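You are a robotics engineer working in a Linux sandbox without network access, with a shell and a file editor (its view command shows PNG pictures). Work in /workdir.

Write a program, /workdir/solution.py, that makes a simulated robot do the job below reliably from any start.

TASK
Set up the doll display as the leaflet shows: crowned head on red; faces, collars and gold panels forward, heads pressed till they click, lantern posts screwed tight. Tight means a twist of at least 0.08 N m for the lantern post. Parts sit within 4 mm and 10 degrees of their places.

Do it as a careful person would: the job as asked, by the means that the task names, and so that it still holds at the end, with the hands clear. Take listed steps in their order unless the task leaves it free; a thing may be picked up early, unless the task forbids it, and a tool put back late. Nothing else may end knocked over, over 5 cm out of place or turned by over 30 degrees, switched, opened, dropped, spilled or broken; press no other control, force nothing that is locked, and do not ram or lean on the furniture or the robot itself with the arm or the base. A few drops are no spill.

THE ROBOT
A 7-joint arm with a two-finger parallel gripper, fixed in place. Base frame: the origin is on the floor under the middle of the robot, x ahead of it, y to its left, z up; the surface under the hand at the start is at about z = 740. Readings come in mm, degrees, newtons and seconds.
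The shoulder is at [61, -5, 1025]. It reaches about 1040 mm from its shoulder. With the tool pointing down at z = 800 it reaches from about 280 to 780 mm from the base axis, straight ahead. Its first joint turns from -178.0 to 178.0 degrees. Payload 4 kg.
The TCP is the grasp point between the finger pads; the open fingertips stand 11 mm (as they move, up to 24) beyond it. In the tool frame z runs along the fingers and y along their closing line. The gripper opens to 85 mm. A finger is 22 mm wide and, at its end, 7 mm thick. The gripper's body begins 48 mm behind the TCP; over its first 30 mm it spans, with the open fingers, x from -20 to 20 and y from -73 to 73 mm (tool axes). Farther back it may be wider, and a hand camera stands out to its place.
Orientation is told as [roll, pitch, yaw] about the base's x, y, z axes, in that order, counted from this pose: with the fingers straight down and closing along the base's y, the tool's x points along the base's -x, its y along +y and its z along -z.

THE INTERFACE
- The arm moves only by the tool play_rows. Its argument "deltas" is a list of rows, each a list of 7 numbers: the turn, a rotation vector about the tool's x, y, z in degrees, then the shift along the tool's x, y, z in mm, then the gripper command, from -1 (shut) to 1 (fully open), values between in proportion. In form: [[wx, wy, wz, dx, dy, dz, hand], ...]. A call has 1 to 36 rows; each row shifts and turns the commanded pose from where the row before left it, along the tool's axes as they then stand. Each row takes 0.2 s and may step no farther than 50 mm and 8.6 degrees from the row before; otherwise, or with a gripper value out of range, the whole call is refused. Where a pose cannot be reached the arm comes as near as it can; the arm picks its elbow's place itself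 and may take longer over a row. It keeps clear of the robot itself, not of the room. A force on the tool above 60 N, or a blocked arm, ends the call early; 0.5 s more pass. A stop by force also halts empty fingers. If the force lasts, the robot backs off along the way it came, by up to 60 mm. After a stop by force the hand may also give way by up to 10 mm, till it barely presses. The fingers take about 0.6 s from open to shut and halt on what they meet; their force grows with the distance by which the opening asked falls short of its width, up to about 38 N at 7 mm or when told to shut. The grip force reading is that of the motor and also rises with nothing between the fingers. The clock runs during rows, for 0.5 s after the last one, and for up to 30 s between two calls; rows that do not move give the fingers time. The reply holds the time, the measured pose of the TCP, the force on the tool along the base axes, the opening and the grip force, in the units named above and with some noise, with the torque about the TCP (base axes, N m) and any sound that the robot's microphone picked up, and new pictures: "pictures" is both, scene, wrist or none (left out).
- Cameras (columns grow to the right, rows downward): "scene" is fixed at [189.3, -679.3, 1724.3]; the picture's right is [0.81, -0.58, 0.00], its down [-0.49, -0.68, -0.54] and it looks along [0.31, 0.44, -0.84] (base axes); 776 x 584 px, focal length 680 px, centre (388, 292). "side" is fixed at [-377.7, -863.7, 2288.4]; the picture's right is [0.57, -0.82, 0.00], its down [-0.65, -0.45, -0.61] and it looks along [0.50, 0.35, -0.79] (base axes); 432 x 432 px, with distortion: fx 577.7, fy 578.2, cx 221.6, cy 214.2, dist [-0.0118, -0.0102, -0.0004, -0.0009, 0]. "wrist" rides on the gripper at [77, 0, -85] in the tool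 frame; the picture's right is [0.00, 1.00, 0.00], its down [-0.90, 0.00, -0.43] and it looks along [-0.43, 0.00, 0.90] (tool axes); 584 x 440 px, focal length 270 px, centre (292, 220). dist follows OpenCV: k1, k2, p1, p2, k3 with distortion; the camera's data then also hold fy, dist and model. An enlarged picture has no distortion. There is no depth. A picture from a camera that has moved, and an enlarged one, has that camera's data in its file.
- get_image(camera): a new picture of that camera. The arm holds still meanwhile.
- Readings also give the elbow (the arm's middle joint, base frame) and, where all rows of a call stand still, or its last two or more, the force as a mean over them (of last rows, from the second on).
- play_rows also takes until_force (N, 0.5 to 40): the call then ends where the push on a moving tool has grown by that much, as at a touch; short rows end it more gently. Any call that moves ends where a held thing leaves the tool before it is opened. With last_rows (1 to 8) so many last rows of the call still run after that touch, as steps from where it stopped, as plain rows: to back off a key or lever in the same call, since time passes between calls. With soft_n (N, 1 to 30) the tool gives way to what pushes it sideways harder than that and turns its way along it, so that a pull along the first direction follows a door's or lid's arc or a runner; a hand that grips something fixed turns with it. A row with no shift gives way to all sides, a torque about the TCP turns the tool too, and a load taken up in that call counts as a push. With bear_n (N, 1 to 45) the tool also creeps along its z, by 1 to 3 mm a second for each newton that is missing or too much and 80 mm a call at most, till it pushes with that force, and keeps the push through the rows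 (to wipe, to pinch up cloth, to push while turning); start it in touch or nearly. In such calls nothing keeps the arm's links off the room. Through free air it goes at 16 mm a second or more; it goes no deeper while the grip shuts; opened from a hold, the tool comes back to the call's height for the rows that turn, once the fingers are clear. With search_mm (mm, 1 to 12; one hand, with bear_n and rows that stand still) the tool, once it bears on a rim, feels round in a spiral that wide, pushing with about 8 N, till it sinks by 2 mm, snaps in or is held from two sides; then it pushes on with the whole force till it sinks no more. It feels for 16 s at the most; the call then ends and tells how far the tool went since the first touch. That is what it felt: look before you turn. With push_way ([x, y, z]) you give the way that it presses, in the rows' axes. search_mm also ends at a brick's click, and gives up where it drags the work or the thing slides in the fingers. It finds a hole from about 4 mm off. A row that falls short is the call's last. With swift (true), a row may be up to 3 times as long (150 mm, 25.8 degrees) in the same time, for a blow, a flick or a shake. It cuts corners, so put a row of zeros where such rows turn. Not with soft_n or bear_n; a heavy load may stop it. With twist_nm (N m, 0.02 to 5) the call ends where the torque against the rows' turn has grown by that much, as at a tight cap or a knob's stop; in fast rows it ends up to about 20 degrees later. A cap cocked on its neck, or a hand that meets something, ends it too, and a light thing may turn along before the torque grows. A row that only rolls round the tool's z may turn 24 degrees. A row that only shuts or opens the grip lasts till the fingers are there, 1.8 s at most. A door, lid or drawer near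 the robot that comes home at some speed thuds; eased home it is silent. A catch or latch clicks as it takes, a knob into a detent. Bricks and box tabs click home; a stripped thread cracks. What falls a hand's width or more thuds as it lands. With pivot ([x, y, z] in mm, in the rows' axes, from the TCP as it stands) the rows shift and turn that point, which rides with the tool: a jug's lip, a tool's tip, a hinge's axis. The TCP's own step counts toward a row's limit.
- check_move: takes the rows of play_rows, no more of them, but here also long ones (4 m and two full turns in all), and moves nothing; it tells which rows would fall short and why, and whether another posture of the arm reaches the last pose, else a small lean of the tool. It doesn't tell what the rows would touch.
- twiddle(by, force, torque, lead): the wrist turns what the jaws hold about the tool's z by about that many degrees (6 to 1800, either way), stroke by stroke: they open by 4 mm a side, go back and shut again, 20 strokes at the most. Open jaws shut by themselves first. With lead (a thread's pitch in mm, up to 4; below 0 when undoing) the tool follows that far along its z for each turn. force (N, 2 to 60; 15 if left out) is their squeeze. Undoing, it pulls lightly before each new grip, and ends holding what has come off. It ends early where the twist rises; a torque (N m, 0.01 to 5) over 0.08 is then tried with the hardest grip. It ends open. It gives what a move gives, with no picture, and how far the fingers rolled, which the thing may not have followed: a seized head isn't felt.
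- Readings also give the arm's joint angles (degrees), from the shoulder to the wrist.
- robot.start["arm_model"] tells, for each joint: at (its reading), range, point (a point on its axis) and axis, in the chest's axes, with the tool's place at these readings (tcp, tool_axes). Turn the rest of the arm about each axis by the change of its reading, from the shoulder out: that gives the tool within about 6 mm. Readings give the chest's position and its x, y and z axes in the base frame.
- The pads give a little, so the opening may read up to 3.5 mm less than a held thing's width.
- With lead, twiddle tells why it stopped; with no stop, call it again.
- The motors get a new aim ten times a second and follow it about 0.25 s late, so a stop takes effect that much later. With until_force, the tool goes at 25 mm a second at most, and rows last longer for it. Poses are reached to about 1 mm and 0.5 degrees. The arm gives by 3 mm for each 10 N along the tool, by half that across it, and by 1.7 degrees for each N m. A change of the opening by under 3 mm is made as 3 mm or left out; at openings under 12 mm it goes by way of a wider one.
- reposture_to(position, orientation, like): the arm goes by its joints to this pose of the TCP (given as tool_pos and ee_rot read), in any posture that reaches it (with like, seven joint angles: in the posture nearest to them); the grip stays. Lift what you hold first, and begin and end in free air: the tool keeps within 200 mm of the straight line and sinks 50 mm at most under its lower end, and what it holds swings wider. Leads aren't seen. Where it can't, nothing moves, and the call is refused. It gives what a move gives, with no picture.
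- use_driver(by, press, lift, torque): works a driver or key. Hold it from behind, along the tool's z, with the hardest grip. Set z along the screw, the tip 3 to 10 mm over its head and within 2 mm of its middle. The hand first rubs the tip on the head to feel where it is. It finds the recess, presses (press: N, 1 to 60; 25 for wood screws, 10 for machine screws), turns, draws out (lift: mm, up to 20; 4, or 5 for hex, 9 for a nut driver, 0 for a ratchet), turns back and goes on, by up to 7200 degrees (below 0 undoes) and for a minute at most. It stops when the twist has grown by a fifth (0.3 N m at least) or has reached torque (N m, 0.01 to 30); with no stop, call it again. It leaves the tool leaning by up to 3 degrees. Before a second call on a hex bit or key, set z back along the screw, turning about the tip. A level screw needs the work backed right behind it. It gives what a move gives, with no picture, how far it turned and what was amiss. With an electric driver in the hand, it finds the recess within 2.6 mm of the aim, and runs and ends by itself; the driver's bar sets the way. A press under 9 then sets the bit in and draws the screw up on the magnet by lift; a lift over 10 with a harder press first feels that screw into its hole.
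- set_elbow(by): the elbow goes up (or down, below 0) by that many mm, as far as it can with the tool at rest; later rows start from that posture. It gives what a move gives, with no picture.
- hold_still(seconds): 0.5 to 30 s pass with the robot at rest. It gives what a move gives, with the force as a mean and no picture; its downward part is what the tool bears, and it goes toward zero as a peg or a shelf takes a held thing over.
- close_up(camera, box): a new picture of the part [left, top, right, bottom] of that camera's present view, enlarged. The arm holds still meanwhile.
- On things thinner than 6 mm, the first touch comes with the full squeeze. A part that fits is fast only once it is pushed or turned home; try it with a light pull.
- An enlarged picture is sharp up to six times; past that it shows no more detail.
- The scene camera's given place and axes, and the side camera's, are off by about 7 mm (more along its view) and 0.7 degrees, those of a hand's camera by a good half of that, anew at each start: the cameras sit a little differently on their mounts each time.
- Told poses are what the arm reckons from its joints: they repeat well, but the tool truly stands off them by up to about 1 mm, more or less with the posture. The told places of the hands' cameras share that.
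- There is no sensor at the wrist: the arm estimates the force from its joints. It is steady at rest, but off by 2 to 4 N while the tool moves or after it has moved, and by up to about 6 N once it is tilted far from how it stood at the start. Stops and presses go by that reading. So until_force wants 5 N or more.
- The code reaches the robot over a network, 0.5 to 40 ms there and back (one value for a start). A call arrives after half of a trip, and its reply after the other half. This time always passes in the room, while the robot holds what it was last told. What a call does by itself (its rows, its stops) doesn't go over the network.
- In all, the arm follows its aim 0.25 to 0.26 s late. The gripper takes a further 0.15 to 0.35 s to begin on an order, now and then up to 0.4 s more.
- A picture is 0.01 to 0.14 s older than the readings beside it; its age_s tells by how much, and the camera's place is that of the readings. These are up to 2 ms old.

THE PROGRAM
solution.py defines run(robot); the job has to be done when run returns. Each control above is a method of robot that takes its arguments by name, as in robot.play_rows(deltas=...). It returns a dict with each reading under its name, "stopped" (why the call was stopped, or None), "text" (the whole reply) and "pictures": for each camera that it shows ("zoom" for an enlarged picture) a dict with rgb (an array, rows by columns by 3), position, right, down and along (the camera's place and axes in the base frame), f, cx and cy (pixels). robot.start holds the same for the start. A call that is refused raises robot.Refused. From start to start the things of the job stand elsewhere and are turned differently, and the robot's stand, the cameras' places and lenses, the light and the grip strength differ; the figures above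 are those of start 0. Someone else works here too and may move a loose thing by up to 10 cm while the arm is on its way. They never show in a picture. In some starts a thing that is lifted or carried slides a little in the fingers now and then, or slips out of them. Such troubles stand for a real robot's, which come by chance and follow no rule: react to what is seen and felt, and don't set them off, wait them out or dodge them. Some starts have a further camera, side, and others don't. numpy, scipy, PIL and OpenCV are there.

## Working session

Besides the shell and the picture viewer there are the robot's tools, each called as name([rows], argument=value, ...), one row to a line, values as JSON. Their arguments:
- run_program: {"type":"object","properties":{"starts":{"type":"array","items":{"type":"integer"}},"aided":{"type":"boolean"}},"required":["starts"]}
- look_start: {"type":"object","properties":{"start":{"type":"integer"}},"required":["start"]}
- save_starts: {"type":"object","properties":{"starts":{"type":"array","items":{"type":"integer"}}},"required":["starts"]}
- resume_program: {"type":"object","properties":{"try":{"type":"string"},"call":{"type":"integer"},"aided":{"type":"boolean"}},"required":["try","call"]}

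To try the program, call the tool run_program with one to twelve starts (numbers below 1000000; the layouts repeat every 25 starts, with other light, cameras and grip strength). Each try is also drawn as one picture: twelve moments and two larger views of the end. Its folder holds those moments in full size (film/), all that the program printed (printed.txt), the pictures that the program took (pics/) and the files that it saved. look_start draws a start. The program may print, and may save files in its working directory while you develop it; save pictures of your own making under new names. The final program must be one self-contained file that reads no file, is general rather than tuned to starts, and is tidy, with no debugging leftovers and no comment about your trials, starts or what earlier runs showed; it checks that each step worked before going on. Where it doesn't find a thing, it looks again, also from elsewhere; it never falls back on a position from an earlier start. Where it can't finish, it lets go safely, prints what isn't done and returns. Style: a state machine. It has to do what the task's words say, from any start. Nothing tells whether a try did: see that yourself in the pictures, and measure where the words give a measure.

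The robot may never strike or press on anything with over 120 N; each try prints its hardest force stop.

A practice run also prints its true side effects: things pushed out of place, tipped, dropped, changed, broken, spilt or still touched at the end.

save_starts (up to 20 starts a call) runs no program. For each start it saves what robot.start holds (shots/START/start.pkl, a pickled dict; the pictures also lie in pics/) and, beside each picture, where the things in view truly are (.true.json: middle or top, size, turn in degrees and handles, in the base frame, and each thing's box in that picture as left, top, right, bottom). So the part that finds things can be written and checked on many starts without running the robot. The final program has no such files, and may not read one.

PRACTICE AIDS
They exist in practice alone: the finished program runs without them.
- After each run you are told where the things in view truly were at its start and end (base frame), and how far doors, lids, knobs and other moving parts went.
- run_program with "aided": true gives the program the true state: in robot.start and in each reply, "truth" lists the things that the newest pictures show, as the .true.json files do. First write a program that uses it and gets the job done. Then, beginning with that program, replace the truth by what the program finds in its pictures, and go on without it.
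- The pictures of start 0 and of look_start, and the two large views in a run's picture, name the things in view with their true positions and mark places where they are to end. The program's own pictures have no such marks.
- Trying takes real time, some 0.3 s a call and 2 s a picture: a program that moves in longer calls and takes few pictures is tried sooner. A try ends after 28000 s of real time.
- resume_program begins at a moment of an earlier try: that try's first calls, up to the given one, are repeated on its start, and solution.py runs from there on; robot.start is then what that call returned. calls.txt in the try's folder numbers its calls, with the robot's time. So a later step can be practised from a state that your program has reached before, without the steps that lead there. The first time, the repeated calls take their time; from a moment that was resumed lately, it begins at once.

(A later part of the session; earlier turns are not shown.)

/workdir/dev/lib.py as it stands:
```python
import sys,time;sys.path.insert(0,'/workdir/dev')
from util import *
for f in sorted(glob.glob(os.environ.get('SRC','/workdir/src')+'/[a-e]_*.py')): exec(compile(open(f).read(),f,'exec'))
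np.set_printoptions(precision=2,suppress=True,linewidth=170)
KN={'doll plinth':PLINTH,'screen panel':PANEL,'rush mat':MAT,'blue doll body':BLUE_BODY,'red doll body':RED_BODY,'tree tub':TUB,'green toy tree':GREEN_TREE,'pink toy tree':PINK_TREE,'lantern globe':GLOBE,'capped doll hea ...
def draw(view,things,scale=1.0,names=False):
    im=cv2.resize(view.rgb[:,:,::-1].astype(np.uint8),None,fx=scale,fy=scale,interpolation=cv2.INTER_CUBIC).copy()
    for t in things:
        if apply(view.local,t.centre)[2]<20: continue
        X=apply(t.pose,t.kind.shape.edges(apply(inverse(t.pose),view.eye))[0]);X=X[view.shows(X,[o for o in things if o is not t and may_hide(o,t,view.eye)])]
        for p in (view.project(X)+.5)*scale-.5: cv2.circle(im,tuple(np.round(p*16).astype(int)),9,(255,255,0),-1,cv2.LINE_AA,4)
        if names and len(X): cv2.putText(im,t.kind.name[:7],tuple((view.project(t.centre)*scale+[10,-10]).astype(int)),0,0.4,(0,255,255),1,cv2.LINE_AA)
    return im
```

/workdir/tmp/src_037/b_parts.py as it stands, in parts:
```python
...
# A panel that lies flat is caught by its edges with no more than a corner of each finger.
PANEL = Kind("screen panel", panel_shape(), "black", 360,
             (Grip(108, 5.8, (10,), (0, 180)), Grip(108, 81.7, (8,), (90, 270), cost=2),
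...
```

```bash
cd /workdir; grep -n "== plan screen" runs/038_start238/log.txt | head -1; sed -n '/== plan screen/,$p' runs/038_start238/log.txt | grep -v "set_e\|lost \[\|== choose\|== recover" | cut -c1-150 | sed 's/screen panel//' | head -230
```

```text
356: 424   684 == plan screen panel
 424   684 == plan 
 424   684   plan plinth w 5.8 gaps (27.8, 27.8) cost 0.7 tilt 8 8 cpu 0.0
 424   684 == approach 
 426   689   best_fit rack q=0.59 view [426] moved [ 0.9 -0.5  0.   0.   0.   0.1]
 427   689   pinpoint  q=0.85 view [427] moved [-0.1  0.2 -0.  -0.  -0.   0.9]
 427   689 == grip 
 430   691     play_ 9.0  F [-0.9, 1.5, 1.8] Tz -0.14 gap 27.9 q3 -18.4   
 431   692     play_   F [-1.0, 1.5, 2.2] Tz -0.17 gap 6.1 q3 -18.4   
 432   695 == carry 
 434   698   best_fit plinth q=0.72 view [434] moved [ 0.4  0.1  0.   0.   0.  -0.1]
 434   698 == slot_in 
 435   698     play_ 14.0 [  2.2   0.4  35.    0.4 -15.2  -0. ] F [-2.0, -0.5, 0.6] Tz -0.2 gap 6.1 q3 -11.5   
 437   701     play_ 7.0 [  5.4  -0.4  19.7  -0.1 -14.9   0. ] F [0.3, 0.5, 0.9] Tz -0.11 gap 6.1 q3 -11.7   
 439   706     play_ 7.0 [ 0.4  0.3 -0.1 -0.1 -0.4  0. ] F [-0.3, 0.3, 3.9] Tz -0.12 gap 6.1 q3 -20.2   
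 439   708 == release 
 440   708     play_   F [0.9, 2.4, 0.1] Tz -0.17 gap 27.9 q3 -20.2   
 441   711 == verify 
 443   718     play_   F [0.8, -1.0, -0.4] Tz -0.26 gap 85.3 q3 -30.6   
 444   720   best_fit plinth q=0.7 view [444] moved [-0.3 -0.7 -0.  -0.   0.   0.1]
 445   720   best_fit  q=0.85 view [445] moved [ 0.8  0.1 -0.2 -0.7 -2.4 -0. ]
 445   720 == plan 
 445   720   plan plinth w 5.8 gaps (27.8, 27.8) cost 0.2 tilt 0 0 cpu 0.0
 445   720 == approach 
 447   726   best_fit rack q=0.67 view [447] moved [-0.1  0.5  0.   0.   0.   0.3]
 448   726   pinpoint  q=0.82 view [448] moved [-0.3 -0.5  0.   0.   0.  -0.3]
 448   726 == grip 
 451   728     play_ 9.0  F [0.3, -0.2, 1.6] Tz -0.22 gap 27.5 q3 -21.5   
 452   730     play_   F [0.4, -0.2, 1.5] Tz -0.2 gap 6.1 q3 -21.5   
 453   732 == carry 
 455   736   best_fit plinth q=0.74 view [455] moved [ 0.2  0.1 -0.   0.  -0.  -0.1]
 455   736 == slot_in 
 456   736     play_ 14.0 [  2.5   0.3  35.    0.  -15.1   0.1] F [-1.7, -0.1, -0.4] Tz -0.18 gap 6.1 q3 -16.2   
 458   739     play_ 7.0 [  5.8  -0.4  19.8  -0.1 -15.1   0.1] F [-0.9, 0.6, 1.7] Tz 0.06 gap 6.1 q3 -16.0   
 460   744     play_ 7.0 [-0.3  0.4 -0.1  0.2 -0.4 -0. ] F [0.1, -1.1, 7.2] Tz -0.07 gap 6.1 q3 -26.1   
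 460   746 == release 
 461   746     play_   F [0.4, 1.0, 2.7] Tz -0.07 gap 27.9 q3 -26.0   
 462   749 == verify 
 465   761     play_   F [0.1, 4.8, 0.5] Tz -0.69 gap 85.3 q3 -10.1   
 466   762   best_fit plinth q=0.71 view [466] moved [-0.5 -0.1 -0.  -0.  -0.   0. ]
 467   762   best_fit  q=0.85 view [467] moved [ 0.6  0.8 -0.2  0.   0.  -0. ]
 467   762 == plan 
 467   762   plan plinth w 5.8 gaps (27.8, 27.8) cost 0.2 tilt 0 0 cpu 0.0
 467   762 == approach 
 470   774   best_fit rack q=0.72 view [470] moved [-0.   0.1  0.   0.  -0.   0.2]
 471   774   pinpoint  q=0.81 view [471] moved [-0.5 -0.4  0.   0.  -0.  -0.7]
 471   774 == grip 
 473   775     play_ 9.0  F [0.5, -0.1, 0.2] Tz -0.15 gap 27.3 q3 -27.0   
 474   777     play_   F [0.5, -0.1, 0.3] Tz -0.15 gap 6.1 q3 -27.0   
 475   778     play_   F [-0.9, 2.0, 0.0] Tz -0.3 gap 0.0 q3 -27.6   stopped in row 3: the held thing left the tool; th
 475   780   !! Trouble('it slipped out of the fingers') 
 476   780     play_   F [-0.9, 1.9, -0.1] Tz -0.3 gap 10.7 q3 -27.6   
 476   780 == search 
 478   783     play_   F [1.2, 2.4, 1.3] Tz -0.05 gap 85.3 q3 -29.8   
 492   799   found  [580.8 402.  802.3] lean 0  [486, 489, 492]
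 492   799   pinpoint  q=0.61 view [486, 489, 492] moved [-0.  0.  0. -0.  0.  0.]
 492   799 == plan 
 492   799   plan plinth w 5.8 gaps (27.8, 27.8) cost 0.2 tilt 0 0 cpu 0.0
 492   799 == approach 
 495   808 == search 
 497   811     play_   F [-0.5, 1.2, -1.8] Tz -0.28 gap 85.3 q3 -7.4   
 511   825   found  [580.1 392.9 802.3] lean 0  [505, 508, 511]
 511   825   pinpoint  q=0.56 view [505, 508, 511] moved [ 0.1 -0.1 -0.  -0.   0.   0.1]
 511   825 == plan 
 511   825   plan plinth w 5.8 gaps (27.8, 27.8) cost 0.3 tilt 0 0 cpu 0.0
 511   825 == approach 
 513   832   best_fit  q=0.13 view [513] moved [-0.3 -0.  -0.  -0.   0.   0.8]
 514   832   pinpoint  q=0.18 view [514] moved [-0.2 -0.1  0.   0.  -0.   0.5]
 514   832   pinpoint  q=0.18 view [514] moved [-0.1 -0.  -0.  -0.   0.   0.2]
 514   832   pinpoint  q=0.13 view [514] moved [ 0.6  0.2 -0.   0.  -0.   5.4]
 514   832 == search 
 516   835     play_   F [1.8, 2.8, 1.1] Tz -0.15 gap 85.3 q3 -13.2   
 530   849   found  [580.6 392.6 802.2] lean 0  [524, 527, 530]
 530   849   pinpoint  q=0.67 view [524, 527, 530] moved [ 0.1 -0.  -0.  -0.   0.   0.1]
 530   849 == plan 
 530   849   plan plinth w 5.8 gaps (27.8, 27.8) cost 0.2 tilt 0 0 cpu 0.0
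 530   849 == approach 
 532   856   best_fit  q=0.11 view [532] moved [-0.2 -0.1  0.  -0.   0.  -0.2]
 533   856   pinpoint  q=0.16 view [533] moved [-0.5 -0.2 -0.   0.  -0.   0.5]
 533   856   pinpoint  q=0.15 view [533] moved [-0.1 -0.1  0.   0.  -0.   0.2]
 533   856   pinpoint  q=0.15 view [533] moved [-0.2 -0.1  0.   0.  -0.   0.3]
 533   856 == search 
 535   859     play_   F [0.3, 2.9, -0.4] Tz -0.25 gap 85.3 q3 -17.4   
 549   874   found  [574.3 408.3 802.2] lean 0  [543, 546, 549]
 549   874   pinpoint  q=0.58 view [543, 546, 549] moved [ 0.2 -0.  -0.  -0.   0.   0.5]
 549   874 == plan 
 549   874   plan plinth w 5.8 gaps (27.8, 27.8) cost 0.2 tilt 0 0 cpu 0.0
 549   874 == approach 
 551   881   best_fit  q=0.03 view [551] moved [-0.6  0.1 -0.  -0.  -0.  -0.5]
 552   881   pinpoint  q=0.06 view [552] moved [ 0.3  0.1 -0.  -0.   0.   0.3]
 552   881   pinpoint  q=0.06 view [552] moved [ 0.2  0.   0.  -0.   0.  -0.3]
 552   881   pinpoint  q=0.08 view [552] moved [ 0.1  0.  -0.  -0.   0.  -0.1]
 552   881 == search 
 554   884     play_   F [0.6, 1.6, 1.5] Tz -0.23 gap 85.3 q3 -22.0   
 568   900   found  [593.9 290.  802.2] lean 0  [562, 565, 568]
 568   900   pinpoint  q=0.51 view [562, 565, 568] moved [-0.   0.3  0.  -0.  -0.  -0.1]
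 568   900 == plan 
 568   900   plan plinth w 5.8 gaps (27.8, 27.8) cost 0.1 tilt 0 0 cpu 0.0
 568   900 == approach 
 570   907   best_fit  q=0.72 view [570] moved [-1.   0.8 -0.  -0.  -0.  -0.3]
 571   907   pinpoint  q=0.77 view [571] moved [-0.2  0.2 -0.  -0.  -0.  -0.3]
 571   907 == grip 
 574   909     play_ 9.0  F [0.9, 2.3, 2.0] Tz -0.14 gap 27.5 q3 -18.9   
 575   911     play_   F [1.3, 1.8, 1.9] Tz -0.28 gap 6.1 q3 -19.0   
 576   913 == carry 
 579   922   best_fit plinth q=0.75 view [579] moved [0.4 0.4 0.  0.  0.  0.1]
 579   922 == slot_in 
 580   922     play_ 14.0 [  3.7  -0.   34.5   0.1 -15.2  -0.1] F [-0.8, 1.1, -0.6] Tz -0.18 gap 6.1 q3 17.6   
 582   925     play_ 7.0 [  3.7   0.3  19.6  -0.1 -14.6  -0. ] F [-1.2, 2.1, 1.3] Tz 0.06 gap 6.1 q3 17.2   
 584   930     play_ 7.0 [-1.6  0.1  1.6 -0.   0.   0.1] F [0.9, 0.4, 2.8] Tz -0.1 gap 6.1 q3 8.6   stopped in row 6: the force on the tool changed by
 584   932 == release 
 585   932     play_   F [0.9, 0.2, 2.4] Tz -0.1 gap 27.9 q3 8.6   
 586   935 == verify 
 588   942     play_   F [1.6, 2.9, -0.5] Tz -0.34 gap 85.3 q3 21.9   
 589   944   best_fit plinth q=0.66 view [589] moved [-0.2  0.   0.   0.  -0.  -0.3]
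 590   944   best_fit  q=0.2 view [590] moved [-7.1 11.4 13.1  9.7  6.8 -0.2]
 593   954   best_fit plinth q=0.61 view [593] moved [-0.  -0.2  0.   0.  -0.   0.1]
 594   954   best_fit  q=0.22 view [594] moved [-6.1 11.9 13.1  9.5  7.  -0.5]
 594   954   !! Trouble('it does not sit in its place') 
 594   954 == search 
 609   971   found  [752.8 -88.4 762.5] lean 174 askew [603, 606, 609]
 609   971   pinpoint  q=0.78 view [603, 606, 609] moved [-0.1  0.2 -0.  -0.2 -0.1  0. ]
 609   971 == plan 
 609   971   plan pluck Grip(height=np.float64(17.507812499999773), width=np.float64(81.69999999999997), depths=(np.float64(5.0),), yaws=(), pitches=(
 609   971 == approach 
 614   986   fit  q=0.0 view [614] moved [0. 0. 0. 0. 0. 0.]
 614   986 == search 
 629  1006   found  [726.9 -50.6 802.2] lean 0  [623, 626, 629]
 629  1006   pinpoint  q=0.47 view [623, 626, 629] moved [-0.2 -0.1 -0.   0.  -0.   1.5]
 629  1006 == plan 
 629  1006   plan pluck Grip(height=np.float64(25.289062500000107), width=np.float64(81.69999999999997), depths=(np.float64(9.0),), yaws=(), pitches=(
 629  1006 == approach 
 631  1014   best_fit  q=0.13 view [631] moved [-3.7 16.8  0.  -0.   0.  51.1]
 632  1014   pinpoint  q=0.21 view [632] moved [ 0.2  0.6 -0.  -0.   0.   1.3]
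 632  1014   pinpoint  q=0.0 view [632] moved [ 0.  0.  0. -0.  0.  0.]
 632  1014   pinpoint  q=0.25 view [632] moved [ 0.2  0.7 -0.  -0.   0.   1.1]
 632  1014 == search 
 648  1033   found  [ 769.4 -125.4  802.2] lean 0  [642, 645, 648]
 648  1033   pinpoint  q=0.73 view [642, 645, 648] moved [-0. -0. -0. -0.  0.  0.]
 648  1033 == plan 
 648  1033   plan pluck Grip(height=np.float64(66.14062500000003), width=np.float64(81.79258501166609), depths=(np.float64(9.0),), yaws=(), pitches=(0
 648  1033 == approach 
 652  1048   best_fit  q=0.0 view [652] moved [0. 0. 0. 0. 0. 0.]
 653  1048   pinpoint  q=0.0 view [653] moved [-0.   0.1  0.  -0.  -0.   0.3]
 653  1048   pinpoint  q=0.0 view [653] moved [-0.1  0.   0.  -0.  -0.   0.1]
 653  1048   pinpoint  q=0.0 view [653] moved [-0.   0.   0.  -0.  -0.   0.1]
 653  1048 == search 
 668  1068   found  [ 762.5 -198.6  758.2] lean 93 askew [662, 665, 668]
 668  1068   pinpoint  q=0.88 view [662, 665, 668] moved [ 0.3  0.1 -0.4 -0.1 -0.6 -0.4]
 668  1068 == plan 
 668  1068   plan pluck Grip(height=np.float64(60.30468749999995), width=np.float64(5.800000000000013), depths=(np.float64(9.0),), yaws=(), pitches=(0
 668  1068 == approach 
 672  1077   fit  q=0.0 view [672] moved [-0.  0.  0.  0.  0.  0.]
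 672  1077 == search 
 674  1081     play_   F [1.1, 3.2, 0.5] Tz -0.28 gap 84.8 q3 -5.2   
 688  1096   found  [ 774.2 -260.5  802.2] lean 0  [682, 685, 688]
 688  1096   pinpoint  q=0.73 view [682, 685, 688] moved [-0.4 -0.2  0.  -0.   0.   0.9]
 688  1096 == plan 
 688  1096   plan table w 81.7 gaps (85.0, 85.0) cost 15.4 tilt 60 30 cpu 0.2
 688  1096 == approach 
 692  1112   best_fit  q=0.0 view [692] moved [0. 0. 0. 0. 0. 0.]
 693  1112   pinpoint  q=0.0 view [693] moved [-0.7 -0.5 -0.   0.  -0.   1.7]
 693  1112   pinpoint  q=0.0 view [693] moved [-0.5 -0.4 -0.   0.  -0.  -1.1]
 693  1112   pinpoint  q=0.07 view [693] moved [-0.  -0.1  0.   0.  -0.   0. ]
 693  1112 == search 
 710  1135   found  [ 722.6 -161.6  756.5] lean 128 askew [704, 707, 710]
 710  1135   pinpoint  q=0.88 view [704, 707, 710] moved [-0.2  0.3 -0.5  0.4  0.1 -0.1]
 710  1135 == plan 
 710  1135   plan pluck Grip(height=np.float64(87.53906249999999), width=np.float64(5.799999999999919), depths=(np.float64(9.0),), yaws=(), pitches=(0
 710  1135 == approach 
 713  1143   fit  q=0.0 view [713] moved [-0.2  0.   0.  -0.  -0.  -0.4]
 713  1143 == search 
 715  1147     play_   F [1.6, 3.0, -0.8] Tz -0.28 gap 84.8 q3 -18.9   
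 730  1164   found  [ 728.8 -147.6  789.3] lean 153 askew [724, 727, 730]
 730  1164   pinpoint  q=0.81 view [724, 727, 730] moved [-0.  0. -0.  0.  0.  0.]
 730  1164 == plan 
 730  1164   plan plinth w 5.8 gaps (27.8, 27.8) cost 5.4 tilt 33 7 cpu 0.0
 730  1164 == approach 
 733  1170   fit  q=0.12 view [733] moved [-0.5 -0.1  0.2 -0.5  0.5 -1.2]
 733  1170 == search 
 735  1174     play_   F [2.6, 2.9, 0.7] Tz -0.23 gap 85.3 q3 -17.8   
 749  1192   found  [686.7  83.8 828. ] lean 121 askew [743, 746, 749]
 749  1192   pinpoint  q=0.73 view [743, 746, 749] moved [ 0.  -0.1  0.1 -0.1  0.  -0. ]
 749  1192 == plan 
 749  1192   plan pluck Grip(height=np.float64(52.52343750000003), width=np.float64(5.800000000000047), depths=(np.float64(9.0),), yaws=(), pitches=(0
 749  1192 == approach 
 752  1198   fit  q=0.68 view [752] moved [ 0.9  0.4  0.  -0.2  0.8  0.6]
 752  1198 == grip 
 754  1199     play_ 9.0  F [1.6, -0.5, 2.0] Tz -0.13 gap 27.5 q3 9.8   
 755  1201     play_   F [0.4, -0.9, 2.4] Tz -0.19 gap 6.1 q3 9.9   
 756  1204 == plan 
 756  1204   plan put_down Grip(height=np.float64(52.52343750000003), width=np.float64(5.800000000000047), depths=(np.float64(9.0),), yaws=(), pitches
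 756  1204 == put_down 
 758  1211     play_ 7.0  F [0.2, 0.0, 1.9] Tz -0.31 gap 6.1 q3 -0.8   stopped in row 16: the force on the tool changed b
 759  1215     play_   F [-0.2, -0.6, 1.2] Tz -0.22 gap 16.8 q3 -0.6   
 760  1218 == search 
 762  1222     play_   F [1.4, 1.9, 0.6] Tz -0.28 gap 84.8 q3 -12.8   
 776  1238   found  [ 516.3 -439.9  742.8] lean 90  [770, 773, 776]
 776  1238   pinpoint  q=0.74 view [770, 773, 776] moved [ 0.  0. -0. -0.  0.  0.]
 776  1238 == plan 
 776  1238   plan rack w 81.7 gaps (85.0, 85.0) cost 15.9 tilt 45 45 cpu 0.1
 776  1238 == approach 
 779  1246   best_fit  q=0.75 view [779] moved [ 0.1 -0.1 -0.6  0.2 -0.1  0.2]
 780  1246   pinpoint  q=0.76 view [780] moved [-0.   0.   0.2 -0.1  0.1 -0. ]
 780  1246 == grip 
 782  1247     play_ 9.0  F [-0.7, -2.1, 8.1] Tz -0.39 gap 85.3 q3 17.4   
 783  1249     play_   F [0.8, -2.2, 18.1] Tz -0.5 gap 0.0 q3 17.9   
 784  1251     play_   F [-0.2, -2.4, 0.3] Tz -0.48 gap 85.3 q3 18.1   
 785  1254   !! Trouble('the fingers did not close on it as they should') 
 785  1254 == search 
 792  1264   found  [ 479.7 -465.7  742.4] lean 90  [788, 790, 792]
 801  1275   found  [ 479.6 -465.7  742.5] lean 90  [795, 798, 801]
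 801  1275   pinpoint  q=0.74 view [795, 798, 801] moved [ 0.  0. -0. -0.  0. -0.]
 801  1275 == plan 
 801  1275   plan rack w 81.7 gaps (85.0, 85.0) cost 15.1 tilt 45 45 cpu 0.1
 801  1275 == approach 
 804  1282   best_fit  q=0.75 view [804] moved [-0.1 -0.3  0.6 -0.4  0.2  0.1]
 805  1282   pinpoint  q=0.76 view [805] moved [-0.   0.1  0.1 -0.1  0.  -0. ]
 805  1282 == grip 
 807  1284     play_ 9.0  F [0.8, -1.8, 0.7] Tz -0.37 gap 85.3 q3 21.8   
 808  1285     play_   F [1.2, -1.4, 1.0] Tz -0.53 gap 81.9 q3 22.0   
 809  1288 == carry 
 810  1288     play_   F [0.4, -2.6, 0.2] Tz -0.42 gap 0.0 q3 20.6   stopped in row 4: the held thing left the tool; th
 810  1290   !! Trouble('it slipped out of the fingers') 
 811  1290     play_   F [0.4, -2.7, 0.4] Tz -0.43 gap 10.7 q3 20.6   
 811  1291 == search 
 813  1295     play_   F [1.3, 3.7, 1.0] Tz -0.57 gap 84.8 q3 -30.1   
 818  1300   found  [ 504.8 -430.4  742.4] lean 90  [814, 816, 818]
 828  1314   found  [ 504.8 -430.6  743. ] lean 90  [822, 825, 828]
 828  1314   pinpoint  q=0.75 view [822, 825, 828] moved [ 0.  0.  0.  0. -0.  0.]
 828  1314 == plan 
```

View /workdir/runs/038_start238/film.png

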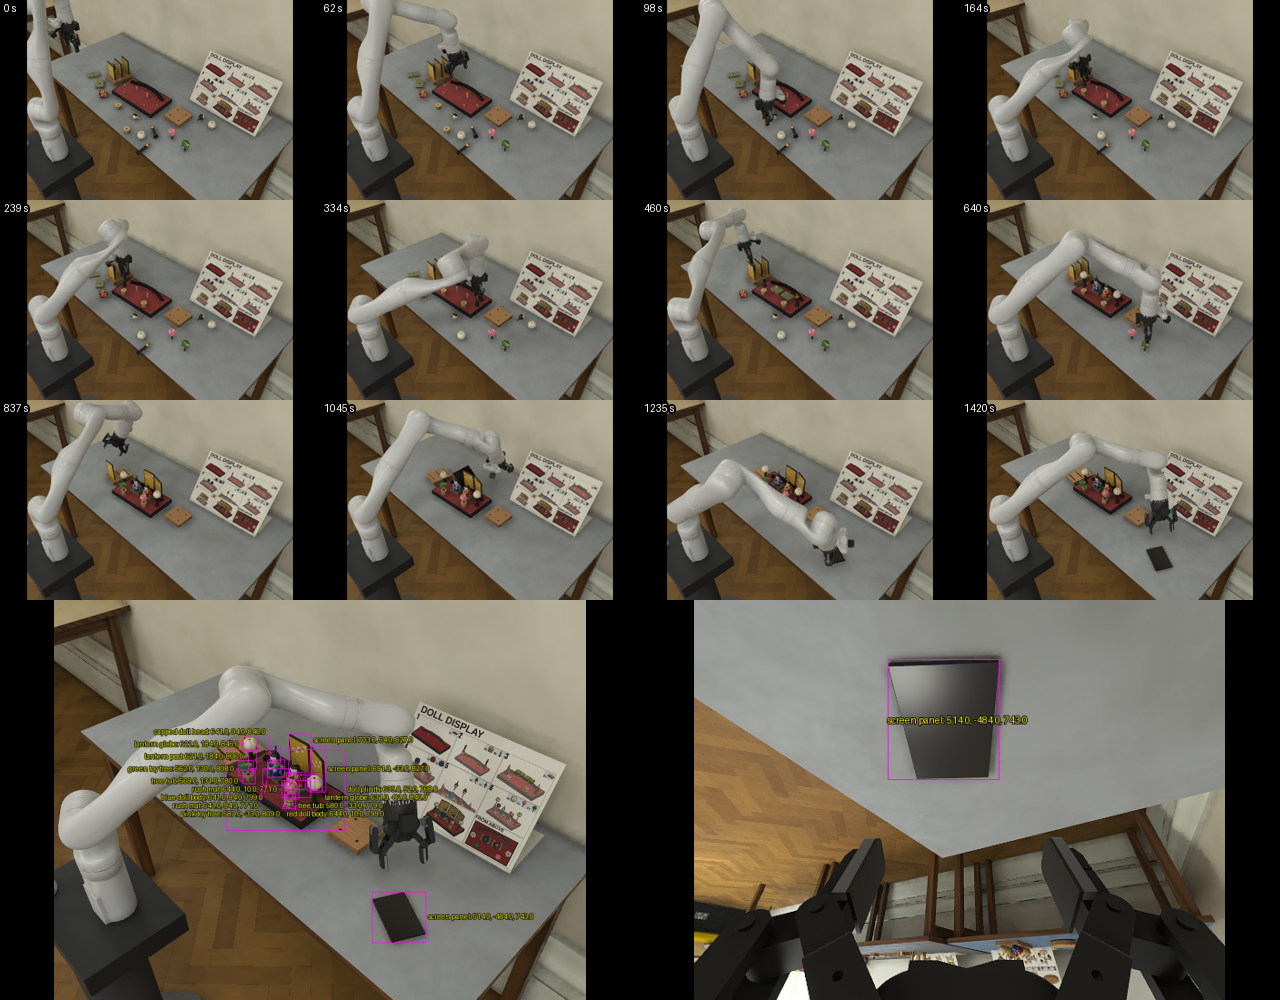

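```bash
cd /workdir; grep "plinth" runs/038_start238/log.txt | grep "fit" | awk '$1>560' | cut -c1-110; sed -n '/^ 828/,$p' runs/038_start238/log.txt | grep -v "set_e\|lost \[\|== choose\|== recover" | cut -c1-150 | sed 's/screen panel//' | tail -32; python dev/show.py 038_start238 4 0.7 480 482 486 489 492 494 590 594 597 599 603 609
```

```text
 579   922   best_fit plinth q=0.75 view [579] moved [0.4 0.4 0.  0.  0.  0.1]
 589   944   best_fit plinth q=0.66 view [589] moved [-0.2  0.   0.   0.  -0.  -0.3]
 593   954   best_fit plinth q=0.61 view [593] moved [-0.  -0.2  0.   0.  -0.   0.1]
 836  1327 == carry 
 839  1340   best_fit rack q=0.68 view [839] moved [-16.8   3.8  -0.    0.    0.    0.4]
 840  1340   fit_held  q=0.56 view [840] moved [-0.3  0.5  0.1 -0.   0.  -0.3]
 840  1340 == plan 
 840  1340   plan rack w 81.7 gaps (85.0, 85.0) cost 6.6 tilt 60 60 cpu 0.0
 840  1340 == carry 
 840  1340 == unwind 
 844  1345     repos   F [2.1, 2.2, 0.6] Tz -0.37 gap 81.9 q3 37.1 [ 52  11  37  94 -22  30  18]  
 845  1347     repos   F [1.8, 2.5, 0.8] Tz -0.51 gap 81.9 q3 1.6 [25  8  2 92 -3 25  3]  
 848  1359   best_fit rack q=0.05 view [848] moved [ -0.5 -11.9   0.   -0.   -0.   -0.9]
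 848  1359 == search 
 848  1359 == unwind 
 852  1364     repos   F [2.0, 2.9, 1.5] Tz -0.63 gap 81.9 q3 -37.5 [  -5   13  -38   90 -112  -15  117]  
 853  1367     repos   F [2.1, 3.0, 0.2] Tz -0.56 gap 81.9 q3 -29.3 [  1  12 -29  90 -81  -2  85]  
 854  1369     repos   F [3.0, 2.9, 2.5] Tz -0.29 gap 81.9 q3 -11.2 [ 16  10 -11  91 -38  12  40]  
 855  1373     repos   F [3.0, 4.4, 1.9] Tz -0.5 gap 81.9 q3 3.7 [28  8  4 92 -2 25  2]  
 861  1381   found rack [641.8 279.8 753. ] lean 0  [857, 859, 861]
 861  1381 == plan 
 861  1381   plan rack w 81.7 gaps (85.0, 85.0) cost 6.5 tilt 30 60 cpu 0.0
 861  1381 == carry 
 864  1392   best_fit rack q=0.07 view [864] moved [ -0.3 -11.6   0.   -0.   -0.   -0.9]
 864  1392 == search 
 864  1392 == unwind 
 868  1396     repos   F [2.4, 2.8, -0.6] Tz -0.59 gap 81.9 q3 37.8 [ 53  11  38  94 -22  29  18]  
 869  1399     repos   F [3.1, 4.0, -1.0] Tz -0.73 gap 81.9 q3 -0.2 [24  8  0 92  0 25  0]  
 875  1407   found rack [641.7 280.  753. ] lean 0  [871, 873, 875]
 875  1407 == give_up 
 875  1407 == put_down 
 877  1415     play_ 7.0 [-824.    78.3   12.9   76.4   51.5   54.1] F [0.0, -1.7, 2.4] Tz -0.27 gap 70.3 q3 4.9  HEARD thud stopped in row 5: the hel
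 878  1416     play_   F [-0.2, -1.5, 1.7] Tz -0.31 gap 81.9 q3 5.0   
 880  1420 == report 
 880  1420 end real 1779 cpu 182Traceback (most recent call last):
  File "/workdir/dev/show.py", line 30, in <module>
    v,T=load_view(run,n);im=draw(v,[] if raw else present(T),scale)
        ~~~~~~~~~^^^^^^^
  File "/workdir/dev/show.py", line 7, in load_view
    D=pickle.load(open('/workdir/runs/%s/v/%04d.pkl'%(run,n),'rb'));p=D['pic']
                  ~~~~^^^^^^^^^^^^^^^^^^^^^^^^^^^^^^^^^^^^^^^^^^^^
FileNotFoundError: [Errno 2] No such file or directory: '/workdir/runs/038_start238/v/0480.pkl'
```

```bash
cd /workdir; ls runs/038_start238/v | grep -v state | sed 's/.pkl//' | awk '$1+0>470' | tr '\n' ' '; python dev/show.py 038_start238 4 0.7 479 483 486 489 492 495 590 594 603 606 609 749
```

```text
0471 0479 0481 0483 0485 0486 0488 0489 0491 0492 0495 0498 0500 0502 0504 0505 0507 0508 0510 0511 0513 0514 0517 0519 0521 0523 0524 0526 0527 0529 0530 0532 0533 0536 0538 0540 0542 0543 0545 0546 0548 0549 0551 0552 0555 0557 0559 0561 0562 0564 0565 0567 0568 0570 0571 0579 0589 0590 0593 0594 0596 0598 0600 0602 0603 0605 0606 0608 0609 0613 0614 0616 0618 0620 0622 0623 0625 0626 0628 0629 0631 0632 0634 0636 0638 0641 0642 0644 0645 0647 0648 0652 0653 0655 0657 0659 0661 0662 0664 0665 0667 0668 0671 0672 0675 0677 0679 0681 0682 0684 0685 0687 0688 0692 0693 0695 0698 0701 0703 0704 0706 0707 0709 0710 0712 0713 0716 0718 0720 0723 0724 0726 0727 0729 0730 0732 0733 0736 0738 0740 0742 0743 0745 0746 0748 0749 0751 0752 0763 0765 0767 0769 0770 0772 0773 0775 0776 0779 0780 0788 0790 0792 0794 0795 0797 0798 0800 0801 0804 0805 0814 0816 0818 0821 0822 0824 0825 0827 0828 0830 0831 0839 0840 0848 0857 0859 0861 0864 0871 0873 0875 
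```

View /tmp/s.png

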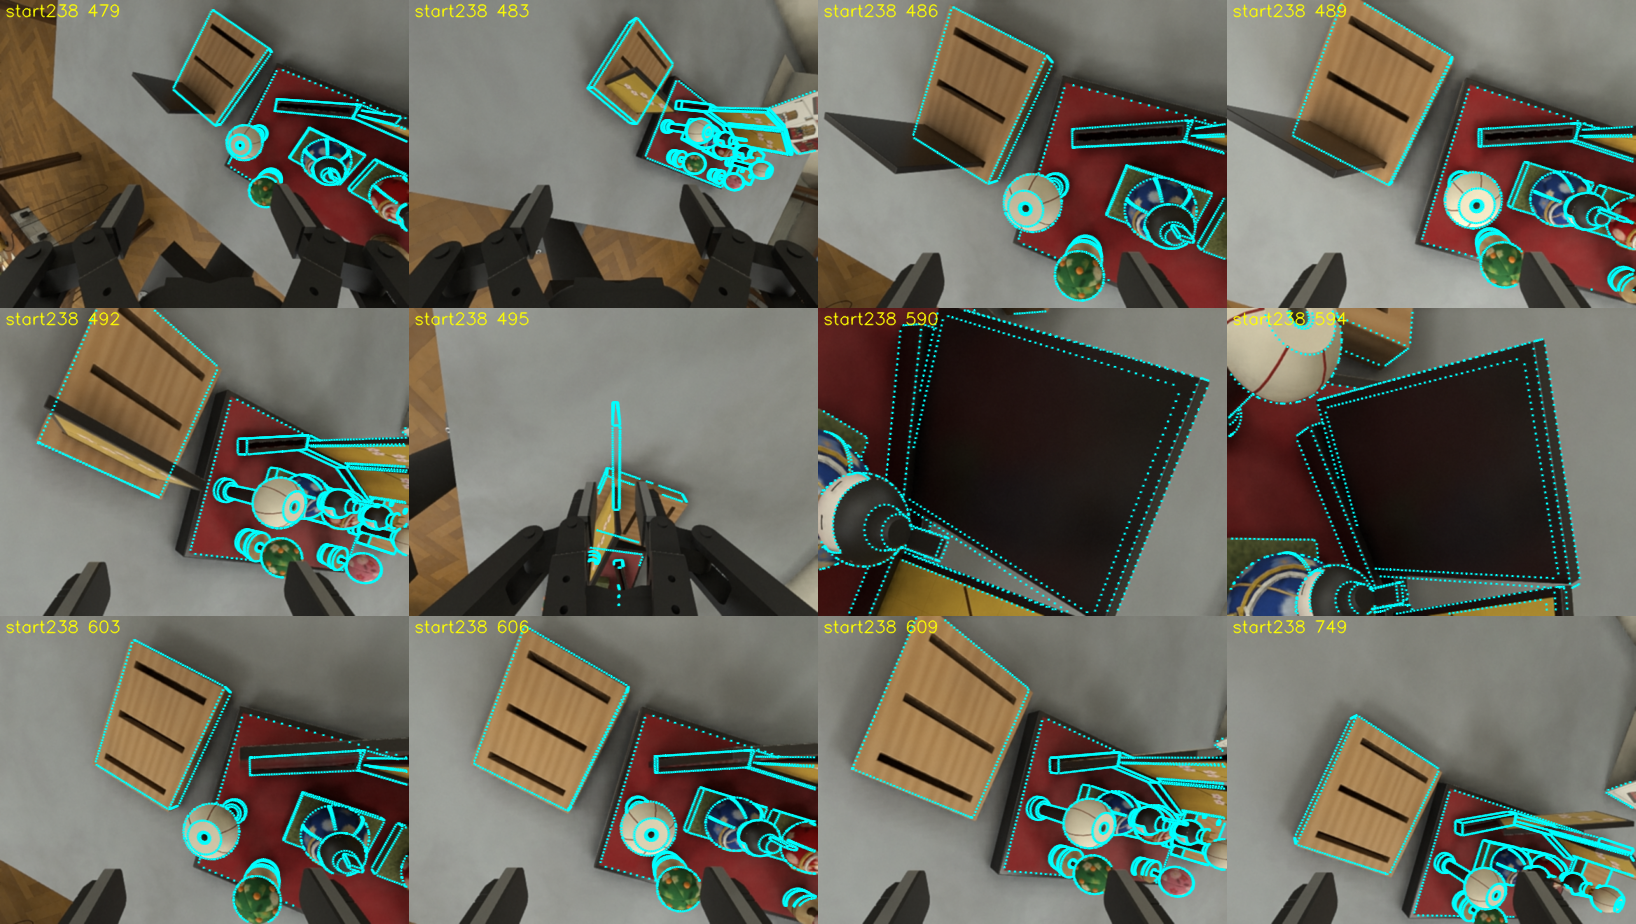

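```bash
cd /workdir; sed -n '/^ 756/,/^ 849/p' runs/038_start238/log.txt | grep "play_\|set_e\|repos" | cut -c1-170; python dev/show.py 038_start238 4 0.7 751 763 769 788 814 830 839 840 848 857 864 871; sed -n '/def identify/,/def reach_down/p' src/f_task.py; sed -n '828,850p' runs/038_start238/calls.txt | cut -c1-120
```

```text
 758  1211     play_ 7.0  F [0.2, 0.0, 1.9] Tz -0.31 gap 6.1 q3 -0.8   stopped in row 16: the force on the tool changed b
 759  1215     play_   F [-0.2, -0.6, 1.2] Tz -0.22 gap 16.8 q3 -0.6   
 762  1222     play_   F [1.4, 1.9, 0.6] Tz -0.28 gap 84.8 q3 -12.8   
 778  1244     set_e   F [1.0, -0.9, -0.4] Tz -0.5 gap 84.8 q3 16.6 [ -14   62   17   68   35   62 -116]  
 782  1247     play_ 9.0  F [-0.7, -2.1, 8.1] Tz -0.39 gap 85.3 q3 17.4   
 783  1249     play_   F [0.8, -2.2, 18.1] Tz -0.5 gap 0.0 q3 17.9   
 784  1251     play_   F [-0.2, -2.4, 0.3] Tz -0.48 gap 85.3 q3 18.1   
 787  1258     set_e   F [1.9, 1.4, 1.3] Tz -0.28 gap 85.3 q3 -2.9 [-73  42  -3  67 -28  77  32]  
 803  1280     set_e   F [0.5, -1.7, 0.0] Tz -0.37 gap 85.3 q3 20.9 [ -14   58   21   79   36   50 -114]  
 807  1284     play_ 9.0  F [0.8, -1.8, 0.7] Tz -0.37 gap 85.3 q3 21.8   
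 808  1285     play_   F [1.2, -1.4, 1.0] Tz -0.53 gap 81.9 q3 22.0   
 810  1288     play_   F [0.4, -2.6, 0.2] Tz -0.42 gap 0.0 q3 20.6   stopped in row 4: the held thing left the tool; th
 811  1290     play_   F [0.4, -2.7, 0.4] Tz -0.43 gap 10.7 q3 20.6   
 813  1295     play_   F [1.3, 3.7, 1.0] Tz -0.57 gap 84.8 q3 -30.1   
 820  1308     set_e   F [1.9, 2.9, 0.8] Tz -0.41 gap 84.8 q3 -2.2 [-70  42  -2  81 -32  62  38]  
 834  1322     play_ 9.0  F [0.8, -1.7, 2.2] Tz -0.24 gap 84.8 q3 4.3   
 835  1324     play_   F [0.7, -1.7, 2.3] Tz -0.24 gap 81.9 q3 4.3   
 838  1334     set_e   F [1.7, 2.0, -0.2] Tz -0.66 gap 81.9 q3 43.7 [ 68  57  44 103 -62 -15   5]  
 844  1345     repos   F [2.1, 2.2, 0.6] Tz -0.37 gap 81.9 q3 37.1 [ 52  11  37  94 -22  30  18]  
 845  1347     repos   F [1.8, 2.5, 0.8] Tz -0.51 gap 81.9 q3 1.6 [25  8  2 92 -3 25  3]  
 847  1354     set_e   F [2.0, 2.0, 1.4] Tz -0.62 gap 81.9 q3 23.5 [ 58  51  24 105 -69 -31  20]  
 852  1364     repos   F [2.0, 2.9, 1.5] Tz -0.63 gap 81.9 q3 -37.5 [  -5   13  -38   90 -112  -15  117]  
 853  1367     repos   F [2.1, 3.0, 0.2] Tz -0.56 gap 81.9 q3 -29.3 [  1  12 -29  90 -81  -2  85]  
 854  1369     repos   F [3.0, 2.9, 2.5] Tz -0.29 gap 81.9 q3 -11.2 [ 16  10 -11  91 -38  12  40]  
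 855  1373     repos   F [3.0, 4.4, 1.9] Tz -0.5 gap 81.9 q3 3.7 [28  8  4 92 -2 25  2]  
 863  1386     set_e   F [2.1, 1.8, 0.8] Tz -0.54 gap 81.9 q3 43.5 [ 68  57  44 103 -64 -15   7]  
 868  1396     repos   F [2.4, 2.8, -0.6] Tz -0.59 gap 81.9 q3 37.8 [ 53  11  38  94 -22  29  18]  
 869  1399     repos   F [3.1, 4.0, -1.0] Tz -0.73 gap 81.9 q3 -0.2 [24  8  0 92  0 25  0]  
 877  1415     play_ 7.0 [-824.    78.3   12.9   76.4   51.5   54.1] F [0.0, -1.7, 2.4] Tz -0.27 gap 70.3 q3 4.9  HEARD thud stopped in row 5: the held thing left the too
 878  1416     play_   F [-0.2, -1.5, 1.7] Tz -0.31 gap 81.9 q3 5.0   
    def identify(self, part, view):
        """Finds a part's exact pose and which way its front is turned; of a head, also whether it is the right one."""
        others = self.others
        if part.holder is None and not part.askew:
            best_fit(part, [view], others, [leeway(part, 2, 4), leeway(part, 8, 15)])
        close = self.camera.zoom(view, part)
        quality = fit(part, [close], others, leeway(part, 0.7, 1)) if part.askew else pinpoint(part, [close], others)
        for rests in part.kind.rest_groups if quality < SURE and part.holder is None and not part.askew else ():
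            rival = Thing(part.kind, part.pose)
            recognise(rival, [close], others, rests, 6)
            if (trial := pinpoint(rival, [close], others)) > 1.1 * quality:
                quality, part.pose = trial, rival.pose
        if quality < GOOD:
            self.lose(part)
        elif part.kind in HEADS and is_crowned(part, close, others) == (part.kind is CAPPED_HEAD):
            other = next(other for other in self.parts if other.kind in HEADS and other is not part)
            if other.holder is not self.plinth:
                part.holder, part.place, other.holder, other.place = other.holder, other.place, part.holder, part.place
                raise Trouble("it was the other head")

    def reach_down(self, tool):
828 1313.7 s close_up
829 1320.6 s play_rows
830 1320.6 s get_image
831 1320.8 s close_up
832 1321.8 s play_rows
833 1322.5 s play_rows
834 1324.2 s play_rows
835 1325.8 s play_rows
836 1326.9 s play_rows
837 1334.2 s play_rows
838 1339.6 s set_elbow
839 1339.6 s get_image
840 1339.7 s close_up
841 1341.5 s play_rows
842 1343.4 s play_rows
843 1344.8 s play_rows
844 1347.4 s reposture_to
845 1349.8 s reposture_to
846 1353.9 s play_rows
847 1358.9 s set_elbow
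848 1358.9 s get_image
849 1360.0 s play_rows
850 1361.9 s play_rows
```

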